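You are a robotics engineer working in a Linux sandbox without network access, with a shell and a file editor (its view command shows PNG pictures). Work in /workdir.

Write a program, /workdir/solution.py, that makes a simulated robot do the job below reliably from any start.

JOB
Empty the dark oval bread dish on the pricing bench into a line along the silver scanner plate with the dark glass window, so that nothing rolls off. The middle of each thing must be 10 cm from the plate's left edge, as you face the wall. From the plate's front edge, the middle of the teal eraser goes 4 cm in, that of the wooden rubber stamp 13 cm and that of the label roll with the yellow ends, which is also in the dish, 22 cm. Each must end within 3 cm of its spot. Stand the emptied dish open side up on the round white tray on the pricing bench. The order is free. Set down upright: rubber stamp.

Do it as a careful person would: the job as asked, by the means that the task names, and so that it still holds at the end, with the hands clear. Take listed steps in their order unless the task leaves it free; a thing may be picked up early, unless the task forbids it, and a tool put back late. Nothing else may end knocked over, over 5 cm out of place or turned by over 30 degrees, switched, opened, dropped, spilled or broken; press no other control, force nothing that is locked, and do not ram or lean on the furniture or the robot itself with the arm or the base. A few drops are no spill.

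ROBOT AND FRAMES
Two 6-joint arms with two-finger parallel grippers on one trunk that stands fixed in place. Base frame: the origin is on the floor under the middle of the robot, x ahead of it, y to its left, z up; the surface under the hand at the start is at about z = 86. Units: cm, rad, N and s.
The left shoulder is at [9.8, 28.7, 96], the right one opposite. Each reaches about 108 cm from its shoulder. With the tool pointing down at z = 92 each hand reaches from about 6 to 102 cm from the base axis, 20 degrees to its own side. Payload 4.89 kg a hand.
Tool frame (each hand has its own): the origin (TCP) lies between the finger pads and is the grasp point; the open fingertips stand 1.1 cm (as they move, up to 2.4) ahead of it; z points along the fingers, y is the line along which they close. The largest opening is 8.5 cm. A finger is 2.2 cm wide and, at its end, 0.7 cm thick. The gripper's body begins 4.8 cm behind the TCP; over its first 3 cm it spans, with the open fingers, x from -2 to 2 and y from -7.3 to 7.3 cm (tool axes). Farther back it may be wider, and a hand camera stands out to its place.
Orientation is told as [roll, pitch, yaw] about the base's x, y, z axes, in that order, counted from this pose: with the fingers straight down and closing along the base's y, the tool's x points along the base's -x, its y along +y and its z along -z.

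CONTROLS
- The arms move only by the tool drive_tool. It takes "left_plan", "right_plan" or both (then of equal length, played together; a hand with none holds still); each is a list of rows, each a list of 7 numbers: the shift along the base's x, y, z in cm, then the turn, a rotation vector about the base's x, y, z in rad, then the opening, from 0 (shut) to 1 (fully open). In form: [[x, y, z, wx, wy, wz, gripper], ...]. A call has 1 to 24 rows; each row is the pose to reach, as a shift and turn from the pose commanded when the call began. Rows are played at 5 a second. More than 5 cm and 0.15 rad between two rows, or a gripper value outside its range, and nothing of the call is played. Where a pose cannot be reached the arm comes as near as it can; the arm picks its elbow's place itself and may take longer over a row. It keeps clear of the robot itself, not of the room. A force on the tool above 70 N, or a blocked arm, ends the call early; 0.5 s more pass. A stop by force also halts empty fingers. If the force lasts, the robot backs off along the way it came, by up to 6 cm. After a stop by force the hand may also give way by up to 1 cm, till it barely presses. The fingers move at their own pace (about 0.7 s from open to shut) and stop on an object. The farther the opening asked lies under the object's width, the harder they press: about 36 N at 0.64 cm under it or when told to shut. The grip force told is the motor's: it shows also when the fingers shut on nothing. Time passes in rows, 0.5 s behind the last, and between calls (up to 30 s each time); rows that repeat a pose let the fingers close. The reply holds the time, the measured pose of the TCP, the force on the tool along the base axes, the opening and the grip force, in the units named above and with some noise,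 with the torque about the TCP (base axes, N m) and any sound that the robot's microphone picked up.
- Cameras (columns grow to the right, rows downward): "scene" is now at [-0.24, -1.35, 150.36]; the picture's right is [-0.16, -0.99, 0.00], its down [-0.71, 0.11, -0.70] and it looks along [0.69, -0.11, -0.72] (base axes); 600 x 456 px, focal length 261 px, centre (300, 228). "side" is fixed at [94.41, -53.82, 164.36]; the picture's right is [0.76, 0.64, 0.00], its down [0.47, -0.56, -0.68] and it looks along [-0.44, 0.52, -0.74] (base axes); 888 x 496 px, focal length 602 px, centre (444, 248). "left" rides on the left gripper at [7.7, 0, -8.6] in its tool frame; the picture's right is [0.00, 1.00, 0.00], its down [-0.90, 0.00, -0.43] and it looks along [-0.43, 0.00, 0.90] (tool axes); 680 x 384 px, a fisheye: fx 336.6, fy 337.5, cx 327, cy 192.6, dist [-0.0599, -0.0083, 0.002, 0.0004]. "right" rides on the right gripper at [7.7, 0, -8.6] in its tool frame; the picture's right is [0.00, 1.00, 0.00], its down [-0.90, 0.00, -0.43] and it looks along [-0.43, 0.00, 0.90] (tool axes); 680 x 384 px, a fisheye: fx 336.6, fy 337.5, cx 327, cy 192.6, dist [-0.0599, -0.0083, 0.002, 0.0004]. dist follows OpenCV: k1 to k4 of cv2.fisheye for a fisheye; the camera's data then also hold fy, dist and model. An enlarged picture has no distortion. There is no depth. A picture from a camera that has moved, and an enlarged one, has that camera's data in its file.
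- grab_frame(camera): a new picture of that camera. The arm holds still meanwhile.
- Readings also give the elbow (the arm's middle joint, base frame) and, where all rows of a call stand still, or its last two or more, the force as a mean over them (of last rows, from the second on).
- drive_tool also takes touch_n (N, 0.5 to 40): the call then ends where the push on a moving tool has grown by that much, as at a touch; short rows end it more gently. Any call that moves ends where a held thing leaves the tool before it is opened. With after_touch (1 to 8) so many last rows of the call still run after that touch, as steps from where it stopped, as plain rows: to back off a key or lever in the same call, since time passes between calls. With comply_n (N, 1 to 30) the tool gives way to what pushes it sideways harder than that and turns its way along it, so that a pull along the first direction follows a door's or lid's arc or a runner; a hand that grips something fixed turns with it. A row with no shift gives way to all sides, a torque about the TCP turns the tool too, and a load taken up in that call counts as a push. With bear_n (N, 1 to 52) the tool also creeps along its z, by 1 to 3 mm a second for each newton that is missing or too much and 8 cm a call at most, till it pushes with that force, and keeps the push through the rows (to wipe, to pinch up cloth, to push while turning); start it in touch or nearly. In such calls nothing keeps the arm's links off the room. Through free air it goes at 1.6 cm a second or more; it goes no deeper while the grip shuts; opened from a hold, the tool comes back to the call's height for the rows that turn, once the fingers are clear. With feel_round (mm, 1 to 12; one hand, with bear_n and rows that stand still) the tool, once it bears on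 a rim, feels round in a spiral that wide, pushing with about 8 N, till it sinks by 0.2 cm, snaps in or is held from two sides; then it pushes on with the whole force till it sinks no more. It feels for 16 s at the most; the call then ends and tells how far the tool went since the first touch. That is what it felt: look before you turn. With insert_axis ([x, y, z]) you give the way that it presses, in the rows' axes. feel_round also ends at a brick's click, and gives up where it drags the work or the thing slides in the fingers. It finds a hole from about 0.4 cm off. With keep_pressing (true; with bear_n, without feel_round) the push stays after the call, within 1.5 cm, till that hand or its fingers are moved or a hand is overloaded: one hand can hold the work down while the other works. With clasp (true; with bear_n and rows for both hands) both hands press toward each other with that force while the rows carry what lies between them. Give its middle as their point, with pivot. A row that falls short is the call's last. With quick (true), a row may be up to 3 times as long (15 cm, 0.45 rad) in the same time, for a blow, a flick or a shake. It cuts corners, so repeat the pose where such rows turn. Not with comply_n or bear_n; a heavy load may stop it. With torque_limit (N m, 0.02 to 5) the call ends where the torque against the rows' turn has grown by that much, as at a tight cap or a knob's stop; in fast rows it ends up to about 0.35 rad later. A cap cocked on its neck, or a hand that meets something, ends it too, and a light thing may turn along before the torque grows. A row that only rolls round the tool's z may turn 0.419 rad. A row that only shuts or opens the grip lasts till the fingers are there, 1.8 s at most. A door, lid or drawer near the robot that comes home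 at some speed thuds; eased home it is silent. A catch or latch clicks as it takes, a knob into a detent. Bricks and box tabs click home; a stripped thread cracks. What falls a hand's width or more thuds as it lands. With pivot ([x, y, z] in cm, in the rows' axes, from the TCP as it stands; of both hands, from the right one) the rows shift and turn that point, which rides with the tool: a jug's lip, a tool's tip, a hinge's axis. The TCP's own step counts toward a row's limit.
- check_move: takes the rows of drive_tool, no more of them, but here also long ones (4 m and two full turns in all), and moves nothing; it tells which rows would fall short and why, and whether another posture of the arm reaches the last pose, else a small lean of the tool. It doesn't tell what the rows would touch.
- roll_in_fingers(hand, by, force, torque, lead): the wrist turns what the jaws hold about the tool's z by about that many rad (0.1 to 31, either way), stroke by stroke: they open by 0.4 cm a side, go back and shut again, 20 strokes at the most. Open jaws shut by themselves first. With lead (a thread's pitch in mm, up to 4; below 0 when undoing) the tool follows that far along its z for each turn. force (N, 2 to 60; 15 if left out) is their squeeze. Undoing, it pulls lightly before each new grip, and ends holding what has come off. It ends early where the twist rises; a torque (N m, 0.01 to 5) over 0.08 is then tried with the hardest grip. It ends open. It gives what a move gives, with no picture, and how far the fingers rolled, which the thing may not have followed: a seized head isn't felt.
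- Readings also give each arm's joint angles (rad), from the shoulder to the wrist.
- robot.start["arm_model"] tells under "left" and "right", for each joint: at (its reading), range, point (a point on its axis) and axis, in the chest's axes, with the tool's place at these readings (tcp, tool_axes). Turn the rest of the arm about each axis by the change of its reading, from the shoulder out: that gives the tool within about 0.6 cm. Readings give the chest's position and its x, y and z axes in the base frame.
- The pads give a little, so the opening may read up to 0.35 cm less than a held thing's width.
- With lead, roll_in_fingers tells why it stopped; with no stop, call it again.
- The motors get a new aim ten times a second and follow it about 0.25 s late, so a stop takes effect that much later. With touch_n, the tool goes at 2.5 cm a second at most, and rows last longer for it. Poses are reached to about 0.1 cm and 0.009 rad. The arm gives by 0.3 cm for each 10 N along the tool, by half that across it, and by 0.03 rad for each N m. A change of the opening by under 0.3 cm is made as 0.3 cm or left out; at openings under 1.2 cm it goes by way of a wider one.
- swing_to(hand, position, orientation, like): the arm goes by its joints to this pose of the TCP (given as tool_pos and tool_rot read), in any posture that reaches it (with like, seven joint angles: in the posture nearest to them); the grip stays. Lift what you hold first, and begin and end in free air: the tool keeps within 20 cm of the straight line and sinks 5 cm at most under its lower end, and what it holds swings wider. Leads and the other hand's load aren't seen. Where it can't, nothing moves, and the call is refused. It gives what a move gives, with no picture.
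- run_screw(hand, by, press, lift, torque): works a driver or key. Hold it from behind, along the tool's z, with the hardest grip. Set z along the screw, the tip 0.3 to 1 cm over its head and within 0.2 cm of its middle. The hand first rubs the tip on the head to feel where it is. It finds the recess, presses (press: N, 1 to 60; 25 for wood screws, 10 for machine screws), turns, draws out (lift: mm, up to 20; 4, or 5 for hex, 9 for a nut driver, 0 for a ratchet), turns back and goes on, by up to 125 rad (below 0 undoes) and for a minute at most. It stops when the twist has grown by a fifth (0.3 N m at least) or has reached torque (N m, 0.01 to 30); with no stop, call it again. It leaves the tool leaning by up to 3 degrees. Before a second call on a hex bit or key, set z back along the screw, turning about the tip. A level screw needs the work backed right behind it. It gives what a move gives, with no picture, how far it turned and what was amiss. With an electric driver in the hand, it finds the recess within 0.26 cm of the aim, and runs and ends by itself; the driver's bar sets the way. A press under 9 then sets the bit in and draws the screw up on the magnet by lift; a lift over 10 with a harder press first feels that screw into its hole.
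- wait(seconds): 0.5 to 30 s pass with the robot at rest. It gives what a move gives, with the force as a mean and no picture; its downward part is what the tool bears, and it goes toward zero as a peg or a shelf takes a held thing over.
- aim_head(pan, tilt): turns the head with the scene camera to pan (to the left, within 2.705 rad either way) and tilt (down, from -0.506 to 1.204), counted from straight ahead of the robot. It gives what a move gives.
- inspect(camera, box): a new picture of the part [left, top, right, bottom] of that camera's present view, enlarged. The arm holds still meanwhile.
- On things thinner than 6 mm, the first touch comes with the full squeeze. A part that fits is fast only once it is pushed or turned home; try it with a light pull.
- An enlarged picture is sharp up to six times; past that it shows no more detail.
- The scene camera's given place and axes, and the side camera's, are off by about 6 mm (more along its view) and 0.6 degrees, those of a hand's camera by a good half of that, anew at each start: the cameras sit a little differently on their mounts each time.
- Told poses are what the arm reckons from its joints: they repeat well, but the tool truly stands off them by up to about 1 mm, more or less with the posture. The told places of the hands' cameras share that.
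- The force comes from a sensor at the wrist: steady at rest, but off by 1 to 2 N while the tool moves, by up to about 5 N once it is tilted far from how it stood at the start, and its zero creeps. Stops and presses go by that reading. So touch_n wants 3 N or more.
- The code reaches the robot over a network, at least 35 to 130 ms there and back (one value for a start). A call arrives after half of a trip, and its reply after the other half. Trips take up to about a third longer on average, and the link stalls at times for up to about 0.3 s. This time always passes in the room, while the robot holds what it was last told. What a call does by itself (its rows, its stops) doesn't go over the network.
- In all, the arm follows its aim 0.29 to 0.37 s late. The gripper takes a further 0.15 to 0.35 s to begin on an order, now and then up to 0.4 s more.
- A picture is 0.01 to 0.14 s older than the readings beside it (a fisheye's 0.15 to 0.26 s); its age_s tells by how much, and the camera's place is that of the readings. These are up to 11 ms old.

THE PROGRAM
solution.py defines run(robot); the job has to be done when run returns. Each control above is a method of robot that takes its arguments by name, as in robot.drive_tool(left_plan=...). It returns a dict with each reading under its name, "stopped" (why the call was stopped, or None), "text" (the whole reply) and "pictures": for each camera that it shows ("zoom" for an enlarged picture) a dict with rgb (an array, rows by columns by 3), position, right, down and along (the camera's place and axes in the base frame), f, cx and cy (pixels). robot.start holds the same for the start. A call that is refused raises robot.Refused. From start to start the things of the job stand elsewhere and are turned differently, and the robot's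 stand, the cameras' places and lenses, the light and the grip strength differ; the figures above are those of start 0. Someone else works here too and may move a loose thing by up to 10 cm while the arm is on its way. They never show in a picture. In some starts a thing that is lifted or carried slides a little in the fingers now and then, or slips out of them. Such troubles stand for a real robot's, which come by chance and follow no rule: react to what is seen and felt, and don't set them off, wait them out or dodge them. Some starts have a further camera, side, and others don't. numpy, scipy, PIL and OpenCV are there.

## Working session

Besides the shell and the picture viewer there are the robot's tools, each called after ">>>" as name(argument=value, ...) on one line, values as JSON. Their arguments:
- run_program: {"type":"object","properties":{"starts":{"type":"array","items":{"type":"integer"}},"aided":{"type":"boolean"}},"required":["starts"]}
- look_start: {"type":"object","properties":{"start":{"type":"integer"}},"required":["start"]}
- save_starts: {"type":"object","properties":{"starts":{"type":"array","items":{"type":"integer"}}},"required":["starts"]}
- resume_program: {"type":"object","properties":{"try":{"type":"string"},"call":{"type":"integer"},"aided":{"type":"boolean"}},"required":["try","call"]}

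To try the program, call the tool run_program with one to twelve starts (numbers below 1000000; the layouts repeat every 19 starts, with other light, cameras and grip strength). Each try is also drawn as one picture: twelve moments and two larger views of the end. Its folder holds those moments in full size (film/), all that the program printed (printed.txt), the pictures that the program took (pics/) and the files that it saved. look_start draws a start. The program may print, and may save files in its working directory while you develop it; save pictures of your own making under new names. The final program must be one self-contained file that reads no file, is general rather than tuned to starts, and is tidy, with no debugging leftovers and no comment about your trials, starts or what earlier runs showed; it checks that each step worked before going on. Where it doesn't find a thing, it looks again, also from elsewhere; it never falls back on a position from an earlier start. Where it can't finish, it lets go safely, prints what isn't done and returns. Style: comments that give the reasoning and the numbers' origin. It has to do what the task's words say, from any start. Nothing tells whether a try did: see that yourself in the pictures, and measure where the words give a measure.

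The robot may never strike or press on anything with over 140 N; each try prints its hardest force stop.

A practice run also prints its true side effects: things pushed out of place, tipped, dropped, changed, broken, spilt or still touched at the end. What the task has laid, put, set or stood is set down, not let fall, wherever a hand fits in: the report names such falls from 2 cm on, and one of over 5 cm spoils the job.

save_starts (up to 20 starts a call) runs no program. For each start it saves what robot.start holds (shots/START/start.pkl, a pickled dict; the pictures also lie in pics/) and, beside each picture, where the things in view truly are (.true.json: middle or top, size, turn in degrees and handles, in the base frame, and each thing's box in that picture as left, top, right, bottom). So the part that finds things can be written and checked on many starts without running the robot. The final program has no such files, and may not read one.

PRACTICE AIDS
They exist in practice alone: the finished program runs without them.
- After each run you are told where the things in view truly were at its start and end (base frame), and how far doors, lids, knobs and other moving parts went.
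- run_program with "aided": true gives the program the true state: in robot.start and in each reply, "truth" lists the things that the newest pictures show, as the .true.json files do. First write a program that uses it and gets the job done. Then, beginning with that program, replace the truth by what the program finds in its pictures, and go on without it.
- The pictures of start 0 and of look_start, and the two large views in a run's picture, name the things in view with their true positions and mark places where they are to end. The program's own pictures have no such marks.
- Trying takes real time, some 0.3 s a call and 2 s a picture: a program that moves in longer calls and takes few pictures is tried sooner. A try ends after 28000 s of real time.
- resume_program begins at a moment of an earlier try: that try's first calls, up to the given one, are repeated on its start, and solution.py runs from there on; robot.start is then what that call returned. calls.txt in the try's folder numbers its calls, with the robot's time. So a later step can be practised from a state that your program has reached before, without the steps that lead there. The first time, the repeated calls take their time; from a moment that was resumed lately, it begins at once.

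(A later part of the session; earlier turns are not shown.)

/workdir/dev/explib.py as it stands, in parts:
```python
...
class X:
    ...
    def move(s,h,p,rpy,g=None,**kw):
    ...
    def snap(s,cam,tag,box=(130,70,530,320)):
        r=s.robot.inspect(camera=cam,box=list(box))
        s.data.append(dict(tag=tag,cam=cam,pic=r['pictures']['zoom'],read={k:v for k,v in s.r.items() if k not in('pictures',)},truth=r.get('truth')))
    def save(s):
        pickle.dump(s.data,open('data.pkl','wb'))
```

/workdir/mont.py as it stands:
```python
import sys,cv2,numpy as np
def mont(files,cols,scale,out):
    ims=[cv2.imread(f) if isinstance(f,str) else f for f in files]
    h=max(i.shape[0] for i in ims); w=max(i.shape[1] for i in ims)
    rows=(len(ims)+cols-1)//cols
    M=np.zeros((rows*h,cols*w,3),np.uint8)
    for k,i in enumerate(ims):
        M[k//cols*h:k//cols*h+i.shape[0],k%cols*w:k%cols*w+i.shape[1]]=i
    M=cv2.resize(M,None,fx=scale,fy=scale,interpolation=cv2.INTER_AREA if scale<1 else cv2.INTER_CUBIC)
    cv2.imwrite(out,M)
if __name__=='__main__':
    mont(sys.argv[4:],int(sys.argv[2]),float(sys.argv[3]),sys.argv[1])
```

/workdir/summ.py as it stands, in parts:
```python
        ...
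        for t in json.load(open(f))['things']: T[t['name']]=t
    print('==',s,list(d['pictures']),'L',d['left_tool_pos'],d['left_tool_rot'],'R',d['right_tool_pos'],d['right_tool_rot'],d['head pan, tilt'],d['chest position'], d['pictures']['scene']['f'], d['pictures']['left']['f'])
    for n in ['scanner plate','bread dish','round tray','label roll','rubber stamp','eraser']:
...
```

```bash
cd /workdir; ls runs/004_start1; python3 -c "
import pickle,cv2
from mont import mont
D=pickle.load(open('runs/004_start1/data.pkl','rb'))
for i,d in enumerate(D): print(i,d['tag'],d['pic']['f'],d['pic']['cx'],d['pic']['cy'],d['pic']['rgb'].shape)
mont([d['pic']['rgb'][...,::-1] for d in D[:17] if d is not D[9] and d is not D[13]],5,0.55,'v/a.png')
mont([d['pic']['rgb'][...,::-1] for d in D[17:]],4,0.7,'v/b.png')
"
```

```text
calls.txt
data.pkl
film
film.png
pics
printed.txt
solution.py
0 plate 451.4 332.6 335.1 (680, 680, 3)
1 wide 158.5 339.9 339.9 (680, 680, 3)
2 plate 451.4 332.6 335.1 (680, 680, 3)
3 plate 451.4 332.6 335.1 (680, 680, 3)
4 plate 451.4 332.6 335.1 (680, 680, 3)
5 dish 451.4 332.6 335.1 (680, 680, 3)
6 dish 451.4 332.6 335.1 (680, 680, 3)
7 dish 451.4 332.6 335.1 (680, 680, 3)
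8 dish 451.4 332.6 335.1 (680, 680, 3)
9 dish 451.4 332.6 335.1 (680, 680, 3)
10 dish 451.4 332.6 335.1 (680, 680, 3)
11 dish 451.4 332.6 335.1 (680, 680, 3)
12 dish 451.4 332.6 335.1 (680, 680, 3)
13 dish 451.4 332.6 335.1 (680, 680, 3)
14 dish 451.4 332.6 335.1 (680, 680, 3)
15 tray 451.4 332.6 335.1 (680, 680, 3)
16 tray 451.4 332.6 335.1 (680, 680, 3)
17 grip 812.1 300.0 297.0 (456, 600, 3)
18 grip 812.1 300.0 297.0 (456, 600, 3)
19 grip 812.1 300.0 297.0 (456, 600, 3)
20 grip 812.1 300.0 297.0 (456, 600, 3)
21 grip 812.1 300.0 297.0 (456, 600, 3)
22 grip 812.1 300.0 297.0 (456, 600, 3)
23 grip 812.1 300.0 297.0 (456, 600, 3)
24 grip 812.1 300.0 297.0 (456, 600, 3)
25 grip 812.1 300.0 297.0 (456, 600, 3)
26 grip 812.1 300.0 297.0 (456, 600, 3)
```

View /workdir/v/a.png

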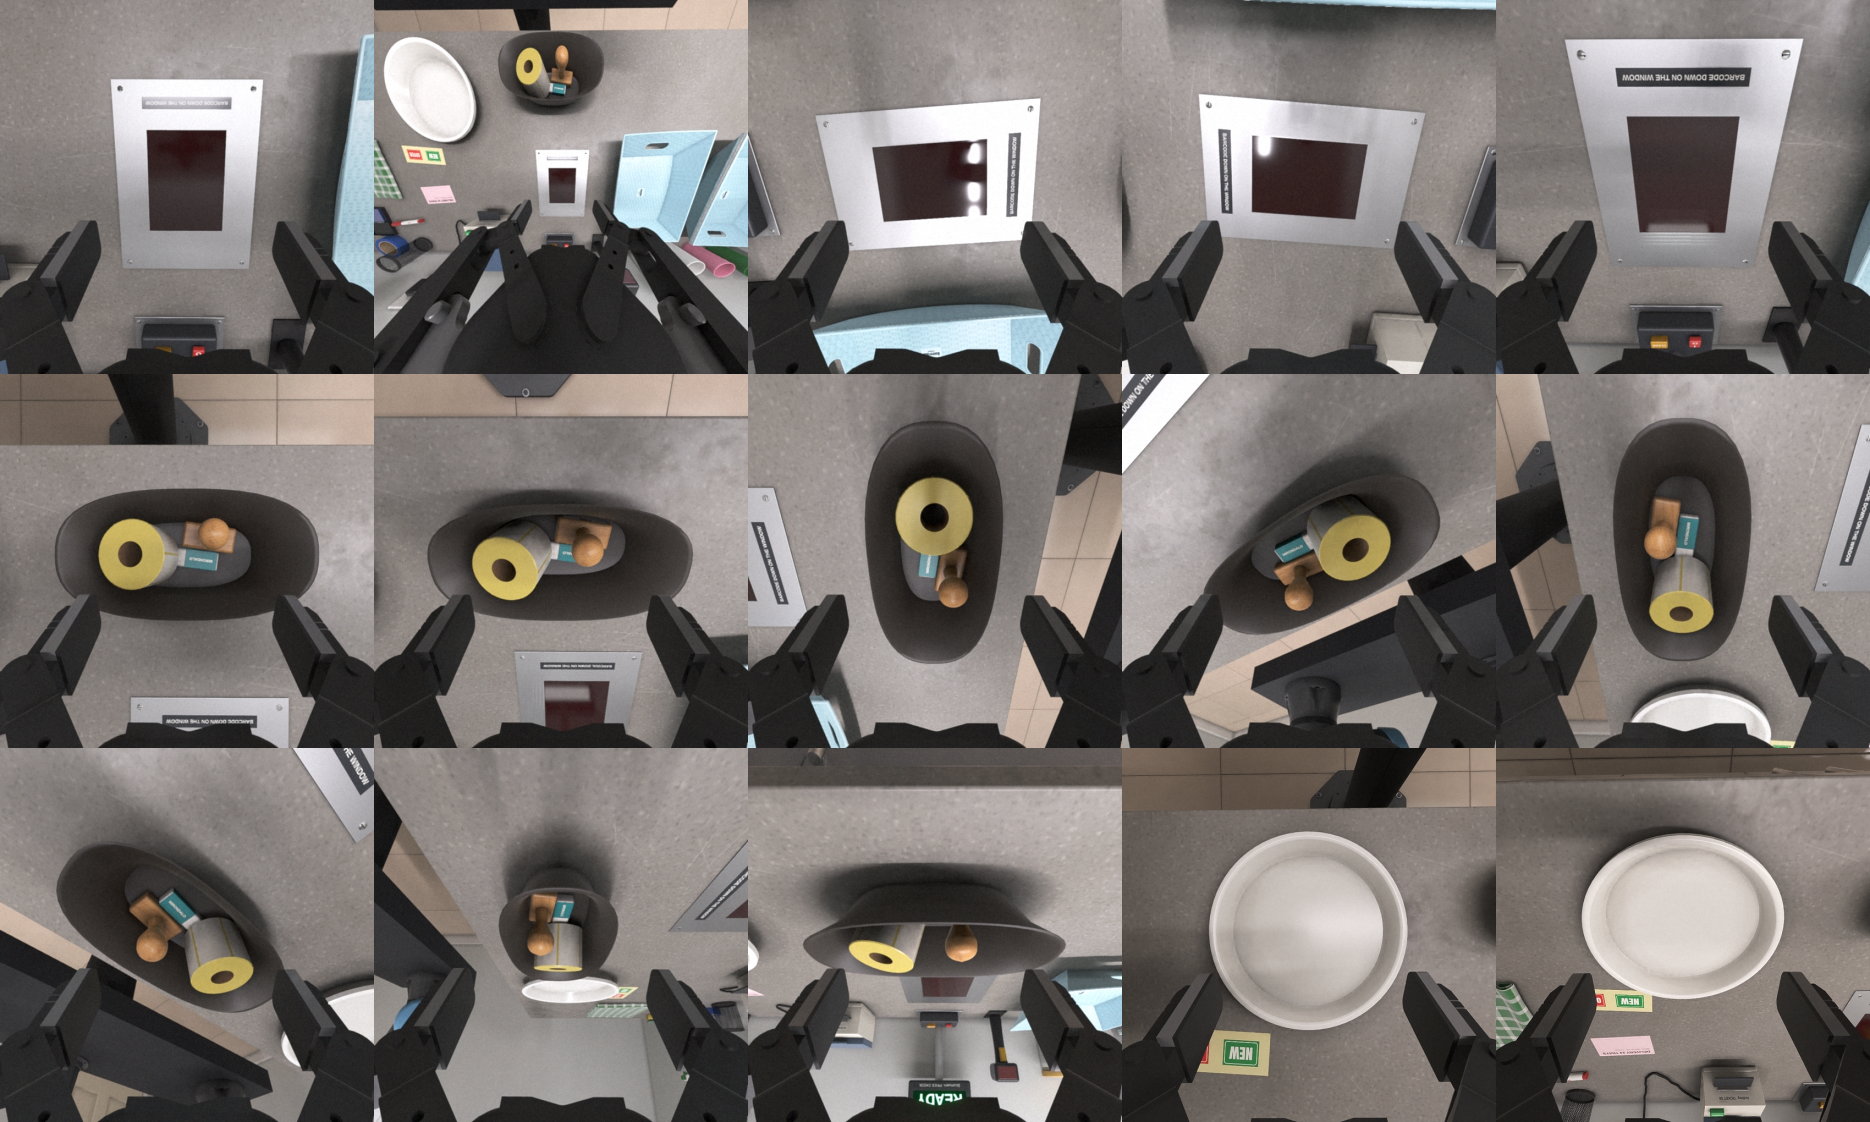

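View /workdir/v/b.png

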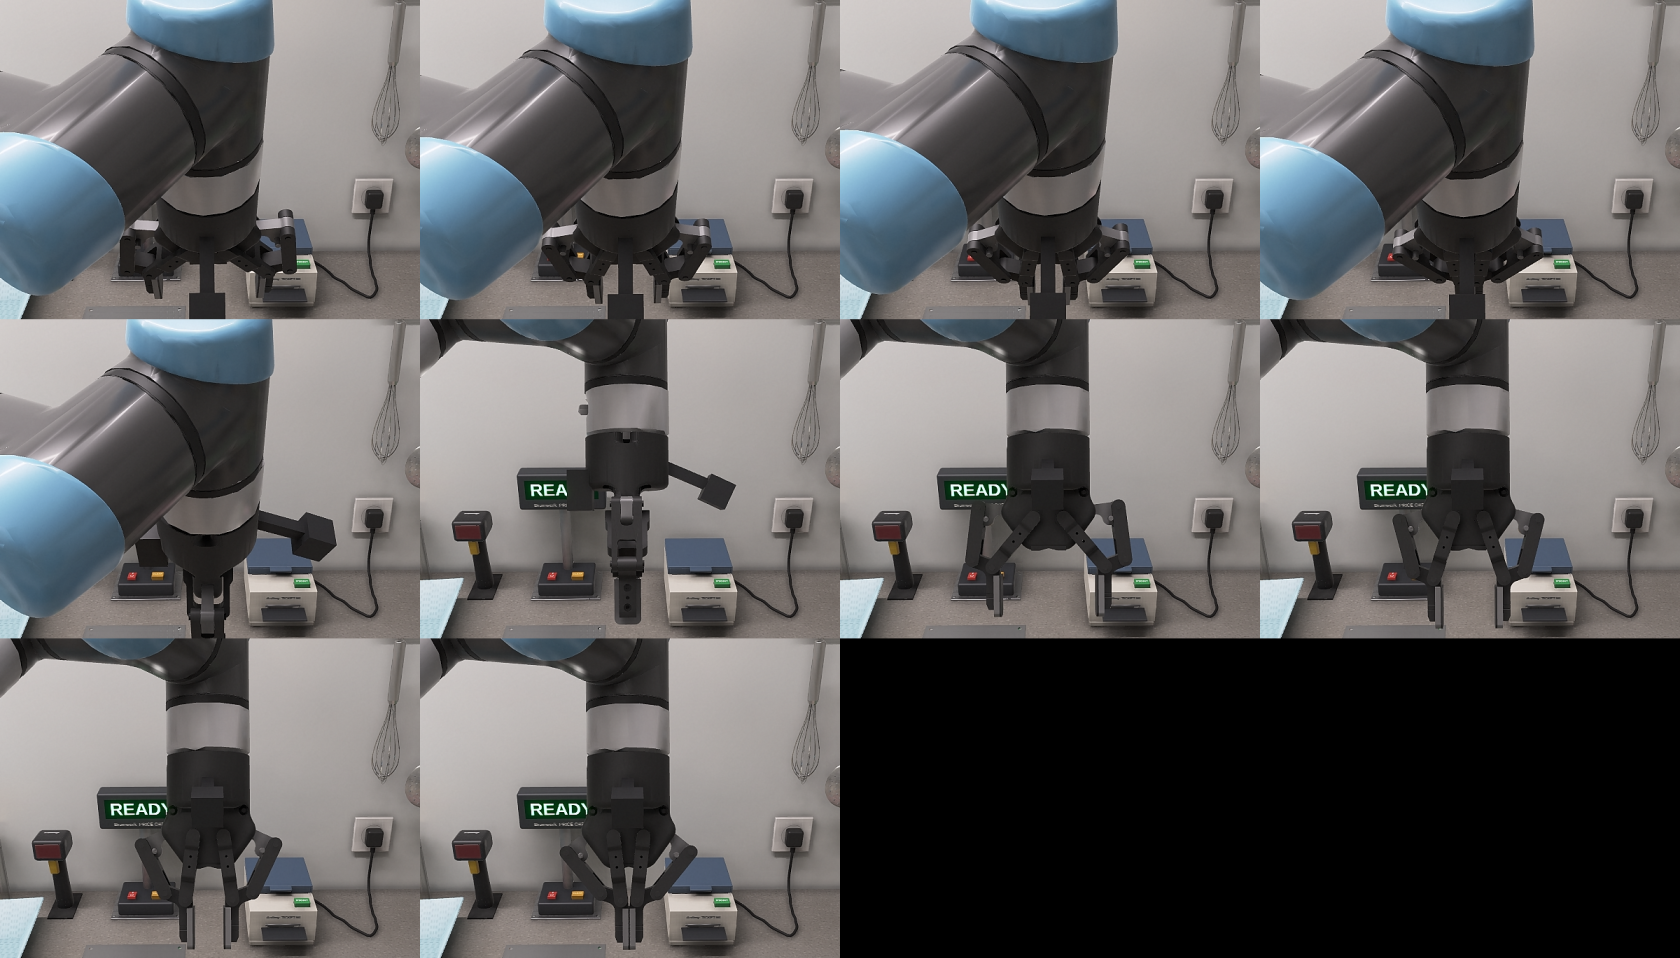

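```bash
cd /workdir; cat > dev/meas.py <<'E'
import pickle,cv2,numpy as np,sys
sys.path.insert(0,'/workdir')
from mont import mont
from scipy.spatial.transform import Rotation as Rot
from scipy.optimize import least_squares
from scipy.ndimage import map_coordinates
R0=np.diag([-1.,1,-1])
class V:
    def __init__(s,p,cal=np.zeros(6)):
        s.p=p; s.rgb=p['rgb']; s.set(cal); s.g=cv2.GaussianBlur(p['rgb'].astype(np.float32).mean(2),(0,0),.8)
    def set(s,cal):
        p=s.p; R=np.array([p['right'],p['down'],p['along']]).T
        s.t=p['position']+R@cal[:3]; s.R=R@Rot.from_rotvec(cal[3:]).as_matrix(); return s
    def proj(s,P):
        q=(P-s.t)@s.R; return q[...,:2]/q[...,2:]*s.p['f']+[s.p['cx'],s.p['cy']]
    def back(s,uv,z):
        uv=np.array(uv,float); d=np.concatenate([(uv-[s.p['cx'],s.p['cy']])/s.p['f'],np.ones(uv.shape[:-1]+(1,))],-1)@s.R.T
        return s.t+d*((z-s.t[2])/d[...,2:])
    def ortho(s,o,ex,ey,rx,ry,px=30,grid=True,gain=1):
        a=np.arange(rx[0],rx[1],1/px); b=np.arange(ry[0],ry[1],1/px)
        P=np.array(o)+a[None,:,None]*np.array(ex)+b[:,None,None]*np.array(ey)
        uv=s.proj(P).astype(np.float32)
        im=cv2.remap(s.rgb[...,::-1].copy(),uv[...,0],uv[...,1],cv2.INTER_CUBIC)
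        im=np.clip(255*(im/255.)**(1/gain),0,255).astype(np.uint8)
        if grid:
            ov=im.copy()
            for k in range(int(np.ceil(rx[0])),int(rx[1])+1):
                x=int(round((k-rx[0])*px)); cv2.line(ov,(x,0),(x,9999),(0,255,255) if k%5 else (0,0,255)); cv2.putText(im,str(k),(x+1,10),0,.35,(0,255,0))
            for k in range(int(np.ceil(ry[0])),int(ry[1])+1):
                x=int(round((k-ry[0])*px)); cv2.line(ov,(0,x),(9999,x),(0,255,255) if k%5 else (0,0,255)); cv2.putText(im,str(k),(0,x-1),0,.35,(0,255,0))
            im=cv2.addWeighted(im,.75,ov,.25,0)
        return im
    def edges(s,P,N,rng,sign):
        uv=s.proj(P); n=s.proj(P+.01*N)-uv; n/=np.linalg.norm(n,axis=1)[:,None]
        t=np.arange(-rng,rng+.01,.25); Q=uv[:,None]+t[None,:,None]*n[:,None]
        g=map_coordinates(s.g,[Q[...,1],Q[...,0]],order=3); d=sign*np.gradient(g,axis=1)
        k=d.argmax(1); return Q[np.arange(len(P)),k],n
def rect(c,hx,hy,n=20):
    t=np.linspace(-.9,.9,n); o=np.ones(n); z=0*t
    P=np.concatenate([np.c_[hx*o,hy*t,z],np.c_[-hx*o,hy*t,z],np.c_[hx*t,hy*o,z],np.c_[hx*t,-hy*o,z]])+c
    N=np.repeat([[1,0,0],[-1,0,0],[0,1,0],[0,-1,0]],n,0); return P,N
def calib(pics,c):
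    P,N=rect(np.array(c),14,10); cal=np.zeros(6); Vs=[V(p) for p in pics]
    for rng in (14,5,3):
        E=[v.set(cal).edges(P,N,rng,-1) for v in Vs]
        def f(x): return np.concatenate([((v.set(x).back(e,c[2])-P)*N).sum(1) for v,(e,n) in zip(Vs,E)])
        r=least_squares(f,cal,loss='cauchy',f_scale=.05); cal=r.x
    return cal,np.median(np.abs(r.fun))
if __name__=='__main__':
    D=pickle.load(open('runs/004_start1/data.pkl','rb'))
    cal,e=calib([D[i]['pic'] for i in (0,2,3,4)],[81,15,86.2]); print(cal,np.degrees(cal[3:]),e); np.save('dev/cal1.npy',cal)
    ims=[]
    for i in (23,24,25,26):
        r=D[i]['read']; R=Rot.from_euler('xyz',r['left_tool_rot']).as_matrix()@R0
        ims.append(V(D[i]['pic']).ortho(np.array(r['left_tool_pos'])+R[:,0]*1.1,R[:,1],R[:,2],(-9,9),(-12,4),px=34,gain=1.8))
    r=D[22]['read']; R=Rot.from_euler('xyz',r['left_tool_rot']).as_matrix()@R0
    ims.append(V(D[22]['pic']).ortho(r['left_tool_pos'],R[:,0],R[:,2],(-7,11),(-14,2),px=34,gain=1.8))
    ims.append(V(D[0]['pic'],cal).ortho([81,15,86.2],[1,0,0],[0,-1,0],(-15,15),(-11,11),px=20))
    mont(ims,3,1,'v/a.png')
    r=D[0]['read']; R=Rot.from_euler('xyz',r['left_tool_rot']).as_matrix()@R0
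    for i in (0,2,3,4,5):
        r=D[i]['read']; R=Rot.from_euler('xyz',r['left_tool_rot']).as_matrix()@R0; v=V(D[i]['pic']); print((v.t-r['left_tool_pos'])@R, (R.T@v.R).T.round(4).tolist())
E
python3 dev/meas.py
```

```text
[-0.21595791  0.24234118 -0.06610323 -0.00126039 -0.0040758  -0.00068189] [-0.07221491 -0.23352622 -0.03906924] 0.0352165828037414
[ 7.68677001  0.02426823 -8.67587908] [[0.0002, 1.0, 0.0002], [-0.9032, 0.0003, -0.4295], [-0.4295, -0.0001, 0.9032]]
[ 7.69444096e+00 -1.26723192e-03 -8.73528343e+00] [[0.0013, 1.0, 0.0007], [-0.9034, 0.0015, -0.429], [-0.4289, -0.0001, 0.9033]]
[ 7.67468489  0.02438164 -8.73818731] [[0.0006, 0.9999, 0.0006], [-0.9028, 0.0007, -0.4301], [-0.4301, -0.0002, 0.9027]]
[ 7.64062731 -0.02162877 -8.74953979] [[0.0014, 1.0, 0.0009], [-0.9028, 0.0017, -0.43], [-0.43, -0.0002, 0.9028]]
[ 7.72185118  0.02598613 -8.70691904] [[0.0013, 1.0, 0.0008], [-0.9029, 0.0015, -0.4298], [-0.4298, -0.0002, 0.9029]]
```

View /workdir/v/a.png

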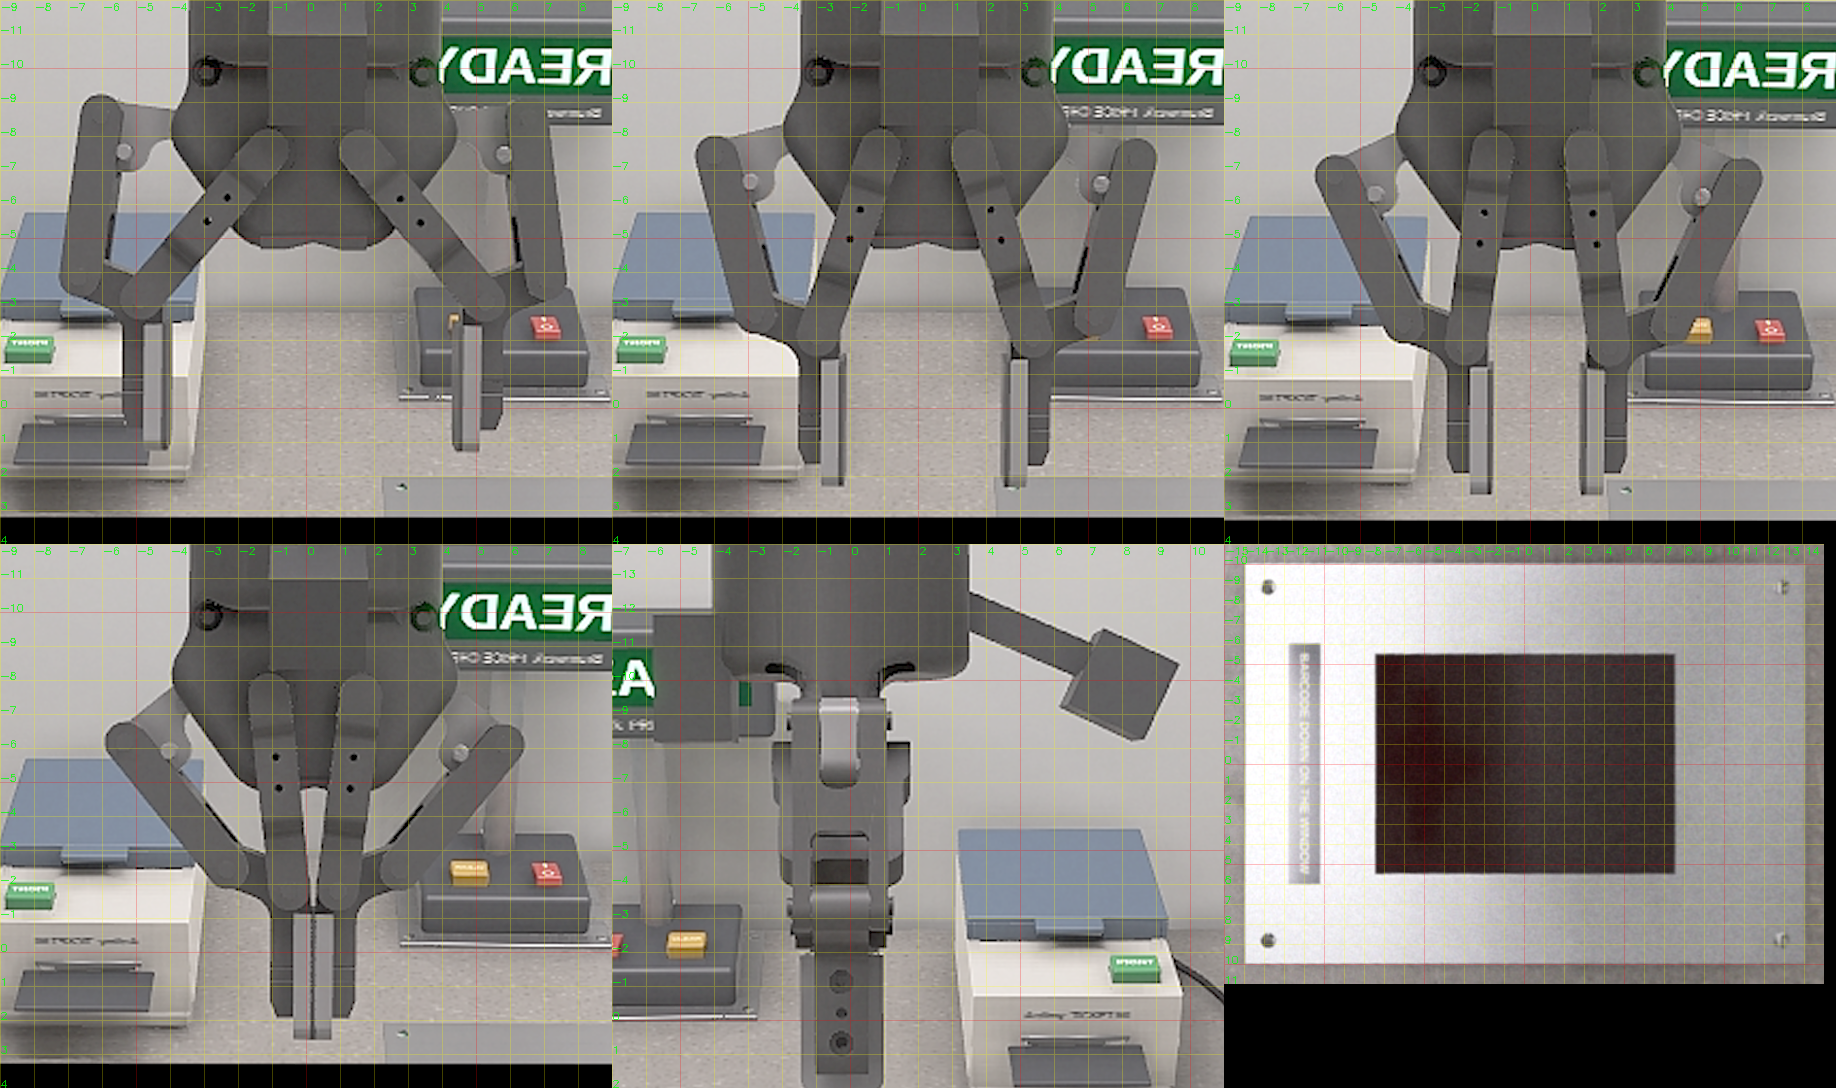

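```bash
cd /workdir; cat > dev/meas2.py <<'E'
import sys; sys.path.insert(0,'dev')
from meas import *
D=pickle.load(open('runs/004_start1/data.pkl','rb')); cal=np.load('dev/cal1.npy')
v=lambda i:V(D[i]['pic'],cal)
ims=[v(5).ortho([49,12,92.6],[0,1,0],[1,0,0],(-15,15),(-8,8),px=30,gain=1.5),
 v(5).ortho([49,12,86.4],[0,1,0],[1,0,0],(-10,10),(-5.3,5.3),px=45,gain=1.8),
 v(14).ortho([49,12,86],[0,1,0],[0,0,-1],(-15,15),(-12,4),px=30,gain=1.5),
 v(12).ortho([49,12,86],[1,0,0],[0,0,-1],(-15,15),(-12,4),px=30,gain=1.5),
 v(10).ortho([49.4,12.7,87.6],[np.cos(np.radians(83)),np.sin(np.radians(83)),0],[np.sin(np.radians(83)),-np.cos(np.radians(83)),0],(-7.5,7.5),(-4,4),px=60,gain=1.5),
 V(D[15]['pic']).ortho([52.2,-24.9,86.6],[0,1,0],[1,0,0],(-15,15),(-14,2),px=30)]
mont(ims,2,1,'v/a.png')
E
python3 dev/meas2.py
```

```text
(no output)
```

View /workdir/v/a.png

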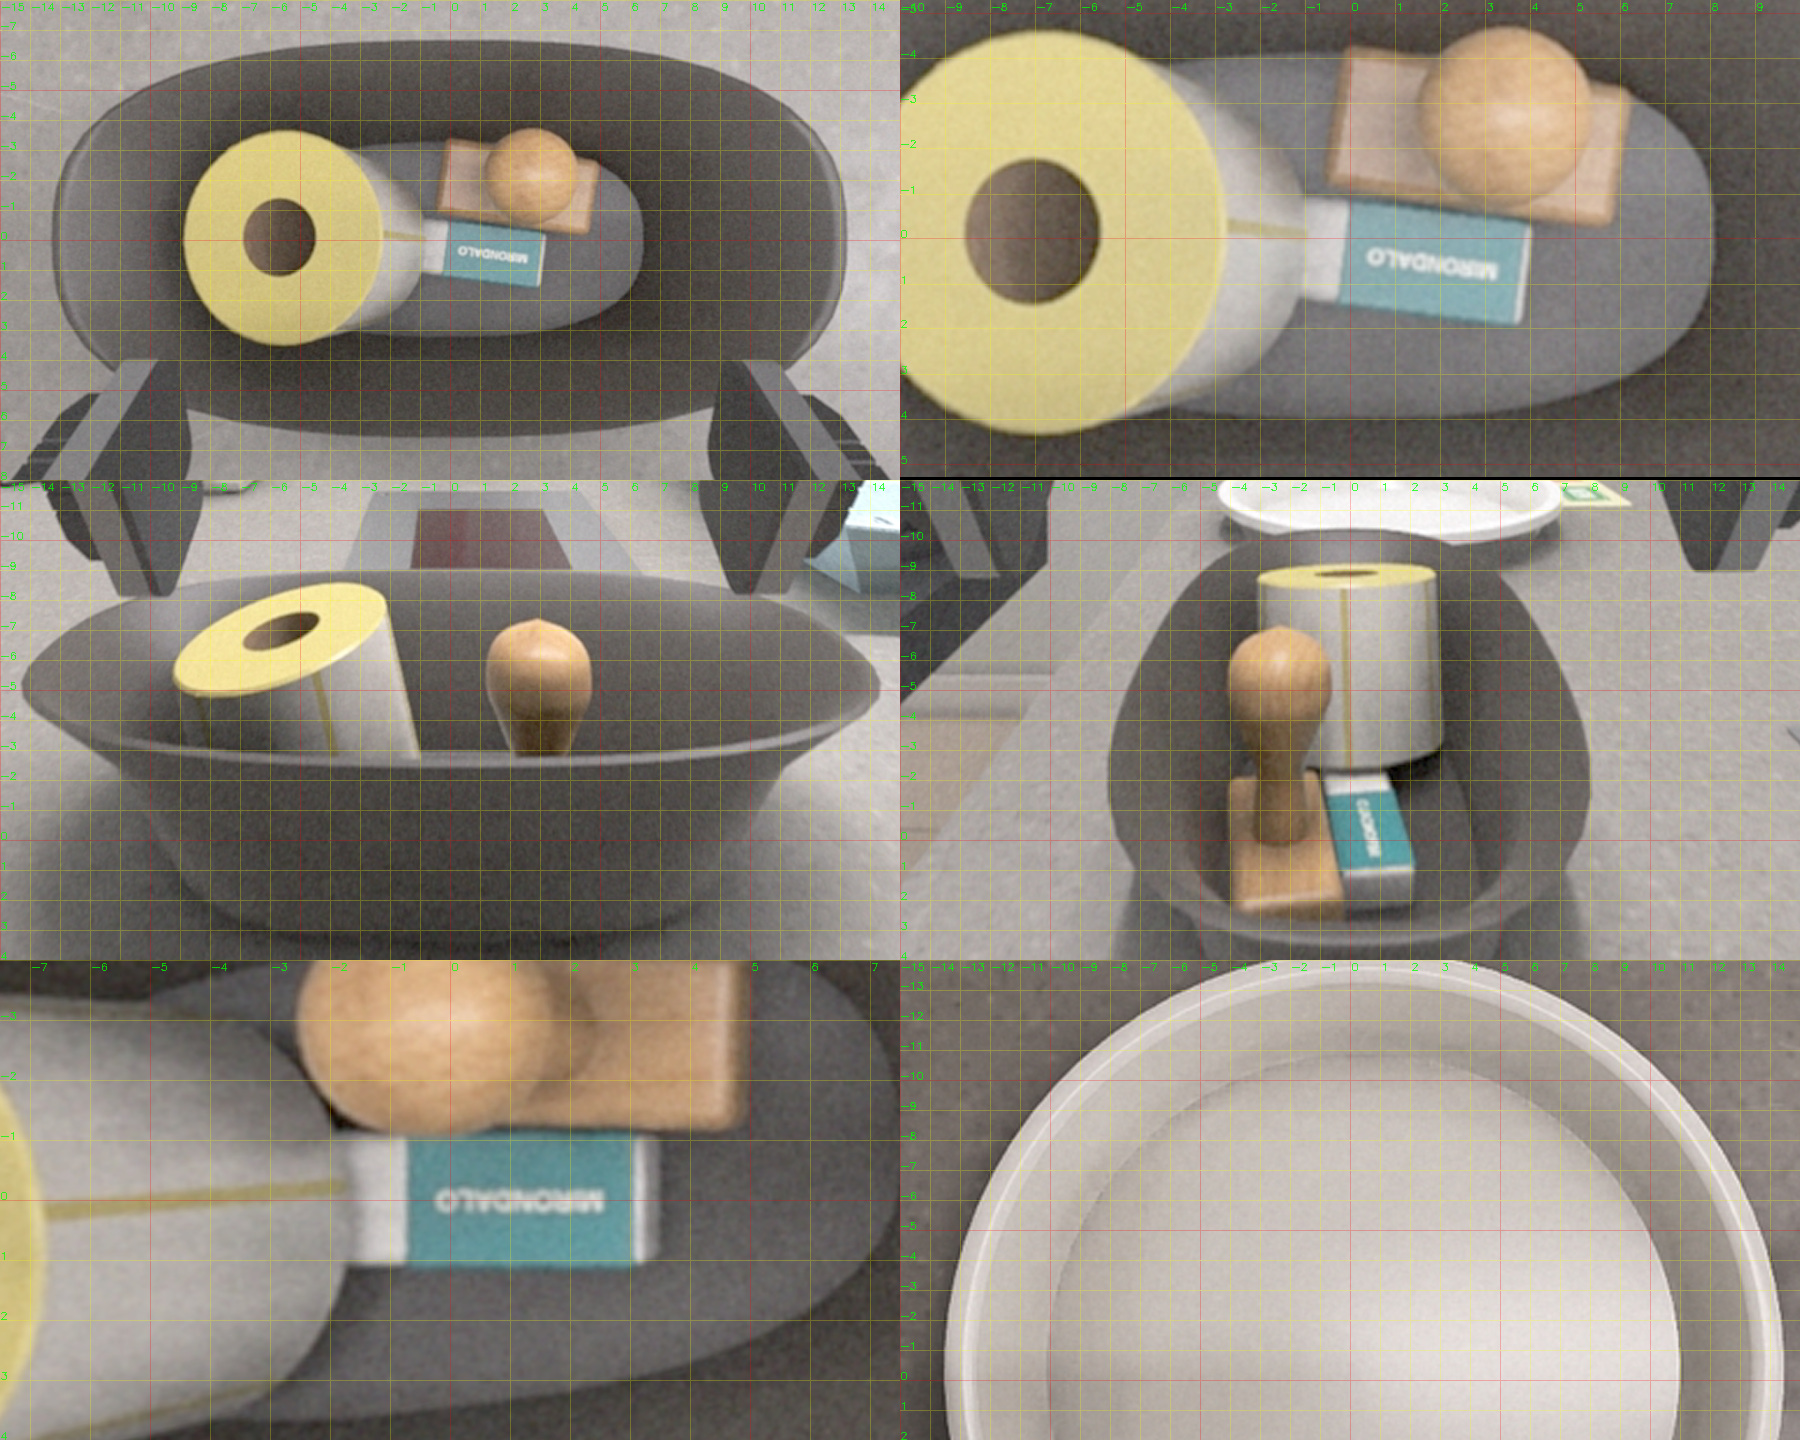

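```bash
cd /workdir; cat dev/explib.py > solution.py; cat >> solution.py <<'E'
def run(robot):
    x=X(robot); T=x.T; A=np.array
    d=A(T['bread dish']['centre']); pl=A(T['scanner plate']['top']); tr=A(T['round tray']['centre'])
    tip=lambda w:-3.25+np.sqrt(5.7**2-(w/2-.52)**2)
    def tru(n):
        print('   ',[t for t in x.r['truth'] if t['name']==n], [l for l in x.r['text'].split('\n') if 'sound' in l or 'heard' in l])
    def show(tag):
        x.r=robot.aim_head(pan=0,tilt=0.2); x.snap('scene',tag,(230,175,370,281) if tag!='dish' else (190,145,410,311))
    x.move('right',[42,-45,120],[0,0,0])
    h='left'
    Rt=Rot.from_euler('x',.215); ax=Rt.apply([0,0,1]); Rg=Rt*Rot.from_euler('y',-.3); z=Rg.apply([0,0,-1]); e=Rg.as_euler('xyz')
    p=A(T['label roll']['centre'])+ax*(3-1.15)-z*.5
    x.move(h,p+ax*12,e,7.9/8.53); x.move(h,p+ax*5,e); x.snap(h,'pre')
    x.move(h,p,e,touch_n=5); tru('label roll'); tru('bread dish')
    x.move(h,p,e,6.2/8.53); tru('label roll'); x.r=robot.wait(seconds=1); print(x.r['left_grip_width'],x.r['left_grasp_force'])
    x.move(h,p+[0,0,10],e); x.snap(h,'held'); tru('label roll'); tru('eraser')
    q=pl+[8,0,6-1.15]-Rot.from_euler('y',-.3).apply([0,0,-.5]); e=[0,-.3,0]
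    x.move(h,q+[0,0,8],e); x.move(h,q+[0,0,1.5],e); tru('label roll')
    x.move(h,q+[0,0,-1],e,touch_n=4); tru('label roll'); print(x.r['text'])
    q=A(x.r['left_tool_pos']); x.move(h,q,e,1); x.move(h,q+[0,0,10],e); x.snap(h,'set'); tru('label roll')
    # stamp
    p=A(T['rubber stamp']['centre'])+[0,0,2.2+tip(3)-1.6]; e=[0,0,np.radians(-9)]
    x.move(h,p+[0,0,10],e,.65); x.snap(h,'pre'); x.move(h,p+[0,0,4],e);  x.move(h,p,e,touch_n=5); x.move(h,p,e,0); tru('rubber stamp')
    x.move(h,p+[0,0,10],e); x.snap(h,'held'); tru('rubber stamp')
    x.move(h,[45,0,144],[0,0,0]); show('stamp'); x.move(h,[45,0,144],[0,0,1.571]); show('stamp'); tru('rubber stamp')
    q=pl+[-1,0,p[2]-86.4]; e=[0,0,0]
    x.move(h,q+[-10,0,12],e); x.move(h,q+[0,0,8],e); x.move(h,q+[0,0,1.5],e); x.move(h,q+[0,0,-1],e,touch_n=4)
    q=A(x.r['left_tool_pos']); x.move(h,q,e,.65); x.move(h,q+[0,0,10],e); x.snap(h,'set'); tru('rubber stamp')
    # eraser
    p=A(T['eraser']['centre'])+[0,0,-.6+.2+2.4]; e=[0,0,np.radians(83)]
    x.move(h,p+[0,0,12],e,.42); x.snap(h,'pre'); x.move(h,p+[0,0,4],e);  x.move(h,p,e,touch_n=5); x.move(h,p,e,0); tru('eraser')
    x.move(h,p+[0,0,10],e); x.snap(h,'held'); tru('eraser')
    x.move(h,[45,0,144],[0,0,1.571]); show('eraser'); tru('eraser')
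    q=pl+[-10,0,p[2]-86.4]; e=[0,0,1.571]
    x.move(h,q+[0,0,14],e); x.move(h,q+[0,0,1.5],e); x.move(h,q+[0,0,-1],e,touch_n=4)
    q=A(x.r['left_tool_pos']); x.move(h,q,e,.42); x.move(h,q+[0,0,14],e); x.snap(h,'set'); tru('eraser')
    x.move(h,[45,45,120],[0,0,0])
    h='right'
    Rg=Rot.from_euler('y',.4)*Rot.from_euler('z',1.571); z=Rg.apply([0,0,-1]); e=Rg.as_euler('xyz')
    p=A([d[0]+5.05,d[1],86+3.6])-z*2.4
    x.move(h,p-z*15,e,.35); x.snap(h,'pre'); x.move(h,p-z*5,e); x.move(h,p,e,touch_n=5); x.move(h,p,e,0); tru('bread dish')
    x.move(h,p+[0,0,10],e); x.snap(h,'held'); tru('bread dish')
    x.move(h,[52,0,149],e); show('dish'); tru('bread dish')
    q=p+[tr[0]-d[0],tr[1]-d[1],.6]
    x.move(h,q+[0,0,8],e); x.snap(h,'over'); x.move(h,q+[0,0,1.5],e); tru('bread dish'); x.move(h,q+[0,0,-1],e,touch_n=4); tru('bread dish')
    q=A(x.r['right_tool_pos']); x.move(h,q,e,.35); x.move(h,q-z*14,e); x.snap(h,'set'); tru('bread dish')
    x.save()
E
```

```text
(no output)
```

>>> run_program(starts=[1], aided=true)

```text
start 1: the program ran to its end; ended at 109 s after 69 calls; force stops 0; side effects: none; picture: runs/005_start1/film.png
truly, at the start (base frame, cm): label roll middle [49.0, 7.1, 90.1], turned -88.0 degrees; scanner plate top [81.0, 15.0, 86.2], turned -90.0 degrees; rubber stamp middle [46.9, 14.7, 90.3], turned -99.0 degrees; eraser middle [49.4, 12.7, 87.0], turned -97.0 degrees; bread dish middle [49.0, 12.0, 89.4], turned -90.0 degrees; round tray middle [52.2, -24.9, 87.6], turned -89.0 degrees; promotion sticker middle [69.2, -34.5, 86.1], turned -94.0 degrees; backing card middle [69.0, -38.0, 86.0], turned -94.0 degrees; promotion sticker middle [68.8, -41.5, 86.1], turned -94.0 degrees; woven tray middle [83.0,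 47.5, 89.1], turned -87.0 degrees
truly, at the end (base frame, cm): label roll middle [89.1, 14.9, 89.2], turned -88.0 degrees; scanner plate top [81.0, 15.0, 86.2], turned -90.0 degrees; rubber stamp middle [80.0, 14.9, 90.1], turned -91.0 degrees; eraser middle [70.9, 15.1, 86.8], turned -90.0 degrees; bread dish middle [52.5, -25.0, 89.7], turned -90.0 degrees; round tray middle [52.2, -24.9, 87.6], turned -89.0 degrees; promotion sticker middle [69.2, -34.5, 86.1], turned -94.0 degrees; backing card middle [69.0, -38.0, 86.0], turned -94.0 degrees; promotion sticker middle [68.8, -41.5, 86.1], turned -94.0 degrees; delivery docket middle [85.0, -38.0, 86.0], turned -86.0 degrees; print key middle [96.3, -17.8, 94.9], slid to -0.0 (shut 0.0, open 0.3); ticket printer middle [101.5, -14.0, 90.2], turned -90.0 degrees
truly, parts that move: price checker switch turns from -12 (shut) to 12 (open) degrees: 12 at the start, 12 to 12 on the way, 12 at the end; clear key slides from 0 (shut) to 3 (open) mm: -0 at the start, -0 to -0 on the way, -0 at the end; barcode scanner trigger turns from 0 (shut) to 12 (open) degrees: -0 at the start, -0 to -0 on the way, -0 at the end; print key slides from 0 (shut) to 3 (open) mm: -0 at the start, -0 to -0 on the way, -0 at the end; printer lid turns from 0 (shut) to 95 (open) degrees: -0 at the start, -0 to -0 on the way, -0 at the end; left stock cupboard door turns from 0 (shut) to 108 (open) degrees: 0 at the start, 0 to 0 on the way, 0 at the end
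in row 2 (left hand): the force on the tool changed by as much as was asked; the commanded pose now lies on the row's line, as far along as the tool got [70.97, 15.04, 88.81] [0.002, 0.0, 1.569] [-0.8, 0.5, 1.0] 2.2 25.1
left None [70.96, 15.04, 88.81] [0.002, 0.0, 1.569] [-0.2, 0.5, 0.2] 3.6 0.1
left None [70.96, 15.03, 102.79] [0.002, 0.0, 1.569] [0.3, 0.7, -0.8] 3.6 0.0
    [{'name': 'eraser', 'centre': [70.9, 15.1, 86.8], 'size': [6.2, 2.2, 1.2], 'yaw': -90.0, 'tilt': 0, 'foot_top_z': [86.2, 87.4]}] []
left None [45.02, 44.97, 119.95] [-0.009, 0.0, 0.004] [0.5, 0.1, -0.2] 3.6 0.0
right None [60.82, 11.96, 105.57] [0.403, 0.0, 1.571] [1.0, -1.3, -0.4] 2.94 0.0
right None [56.92, 12.03, 96.5] [0.4, 0.002, 1.571] [1.4, -0.6, -0.2] 2.94 0.1
right None [55.01, 12.03, 91.76] [0.4, 0.002, 1.571] [0.9, -0.9, 0.7] 2.94 0.1
right None [54.95, 12.05, 92.02] [0.414, 0.002, 1.571] [0.7, -1.0, 4.1] 0.43 22.2
    [{'name': 'bread dish', 'centre': [49.1, 11.9, 89.4], 'size': [26.4, 13.1, 6.7], 'yaw': -90.0, 'tilt': 1, 'foot_top_z': [86.0, 92.9]}] []
right None [54.93, 11.94, 101.64] [0.382, -0.007, 1.571] [1.5, -0.8, -1.7] 0.43 21.7
    [{'name': 'bread dish', 'centre': [49.2, 11.9, 98.8], 'size': [26.4, 13.1, 6.7], 'yaw': -90.0, 'tilt': 4, 'foot_top_z': [94.9, 102.7]}] []
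right None [53.73, 7.06, 120.66] [0.386, -0.005, 1.567] [1.3, -1.0, -1.4] 0.43 22.3
    [{'name': 'bread dish', 'centre': [48.0, 7.0, 117.8], 'size': [26.4, 13.1, 6.7], 'yaw': -90.0, 'tilt': 4, 'foot_top_z': [113.9, 121.7]}] []
right None [58.15, -25.0, 100.41] [0.403, 0.0, 1.569] [1.3, -1.0, -0.8] 0.43 22.0
right None [58.2, -24.9, 93.87] [0.402, 0.0, 1.578] [1.2, -1.2, -1.2] 0.43 21.6
    [{'name': 'bread dish', 'centre': [52.4, -25.0, 91.1], 'size': [26.4, 13.1, 6.7], 'yaw': -90.0, 'tilt': 3, 'foot_top_z': [87.4, 94.8]}] []
right stopped in row 2 (right hand): the force on the tool changed by as much as was asked; the commanded pose now lies on the row's line, as far along as the tool got [58.14, -24.89, 92.64] [0.398, 0.0, 1.569] [0.4, -0.4, 0.4] 0.43 21.6
    [{'name': 'bread dish', 'centre': [52.3, -25.0, 89.9], 'size': [26.4, 13.1, 6.7], 'yaw': -90.0, 'tilt': 3, 'foot_top_z': [86.2, 93.6]}] []
right None [58.16, -24.9, 92.63] [0.402, 0.0, 1.569] [1.3, -0.8, -0.2] 3.01 0.0
right None [63.52, -24.89, 105.56] [0.398, 0.0, 1.578] [1.0, -1.3, 0.0] 3.01 0.1
    [{'name': 'bread dish', 'centre': [52.5, -25.0, 89.7], 'size': [26.4, 13.1, 6.7], 'yaw': -90.0, 'tilt': 0, 'foot_top_z': [86.3, 93.1]}] []
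```

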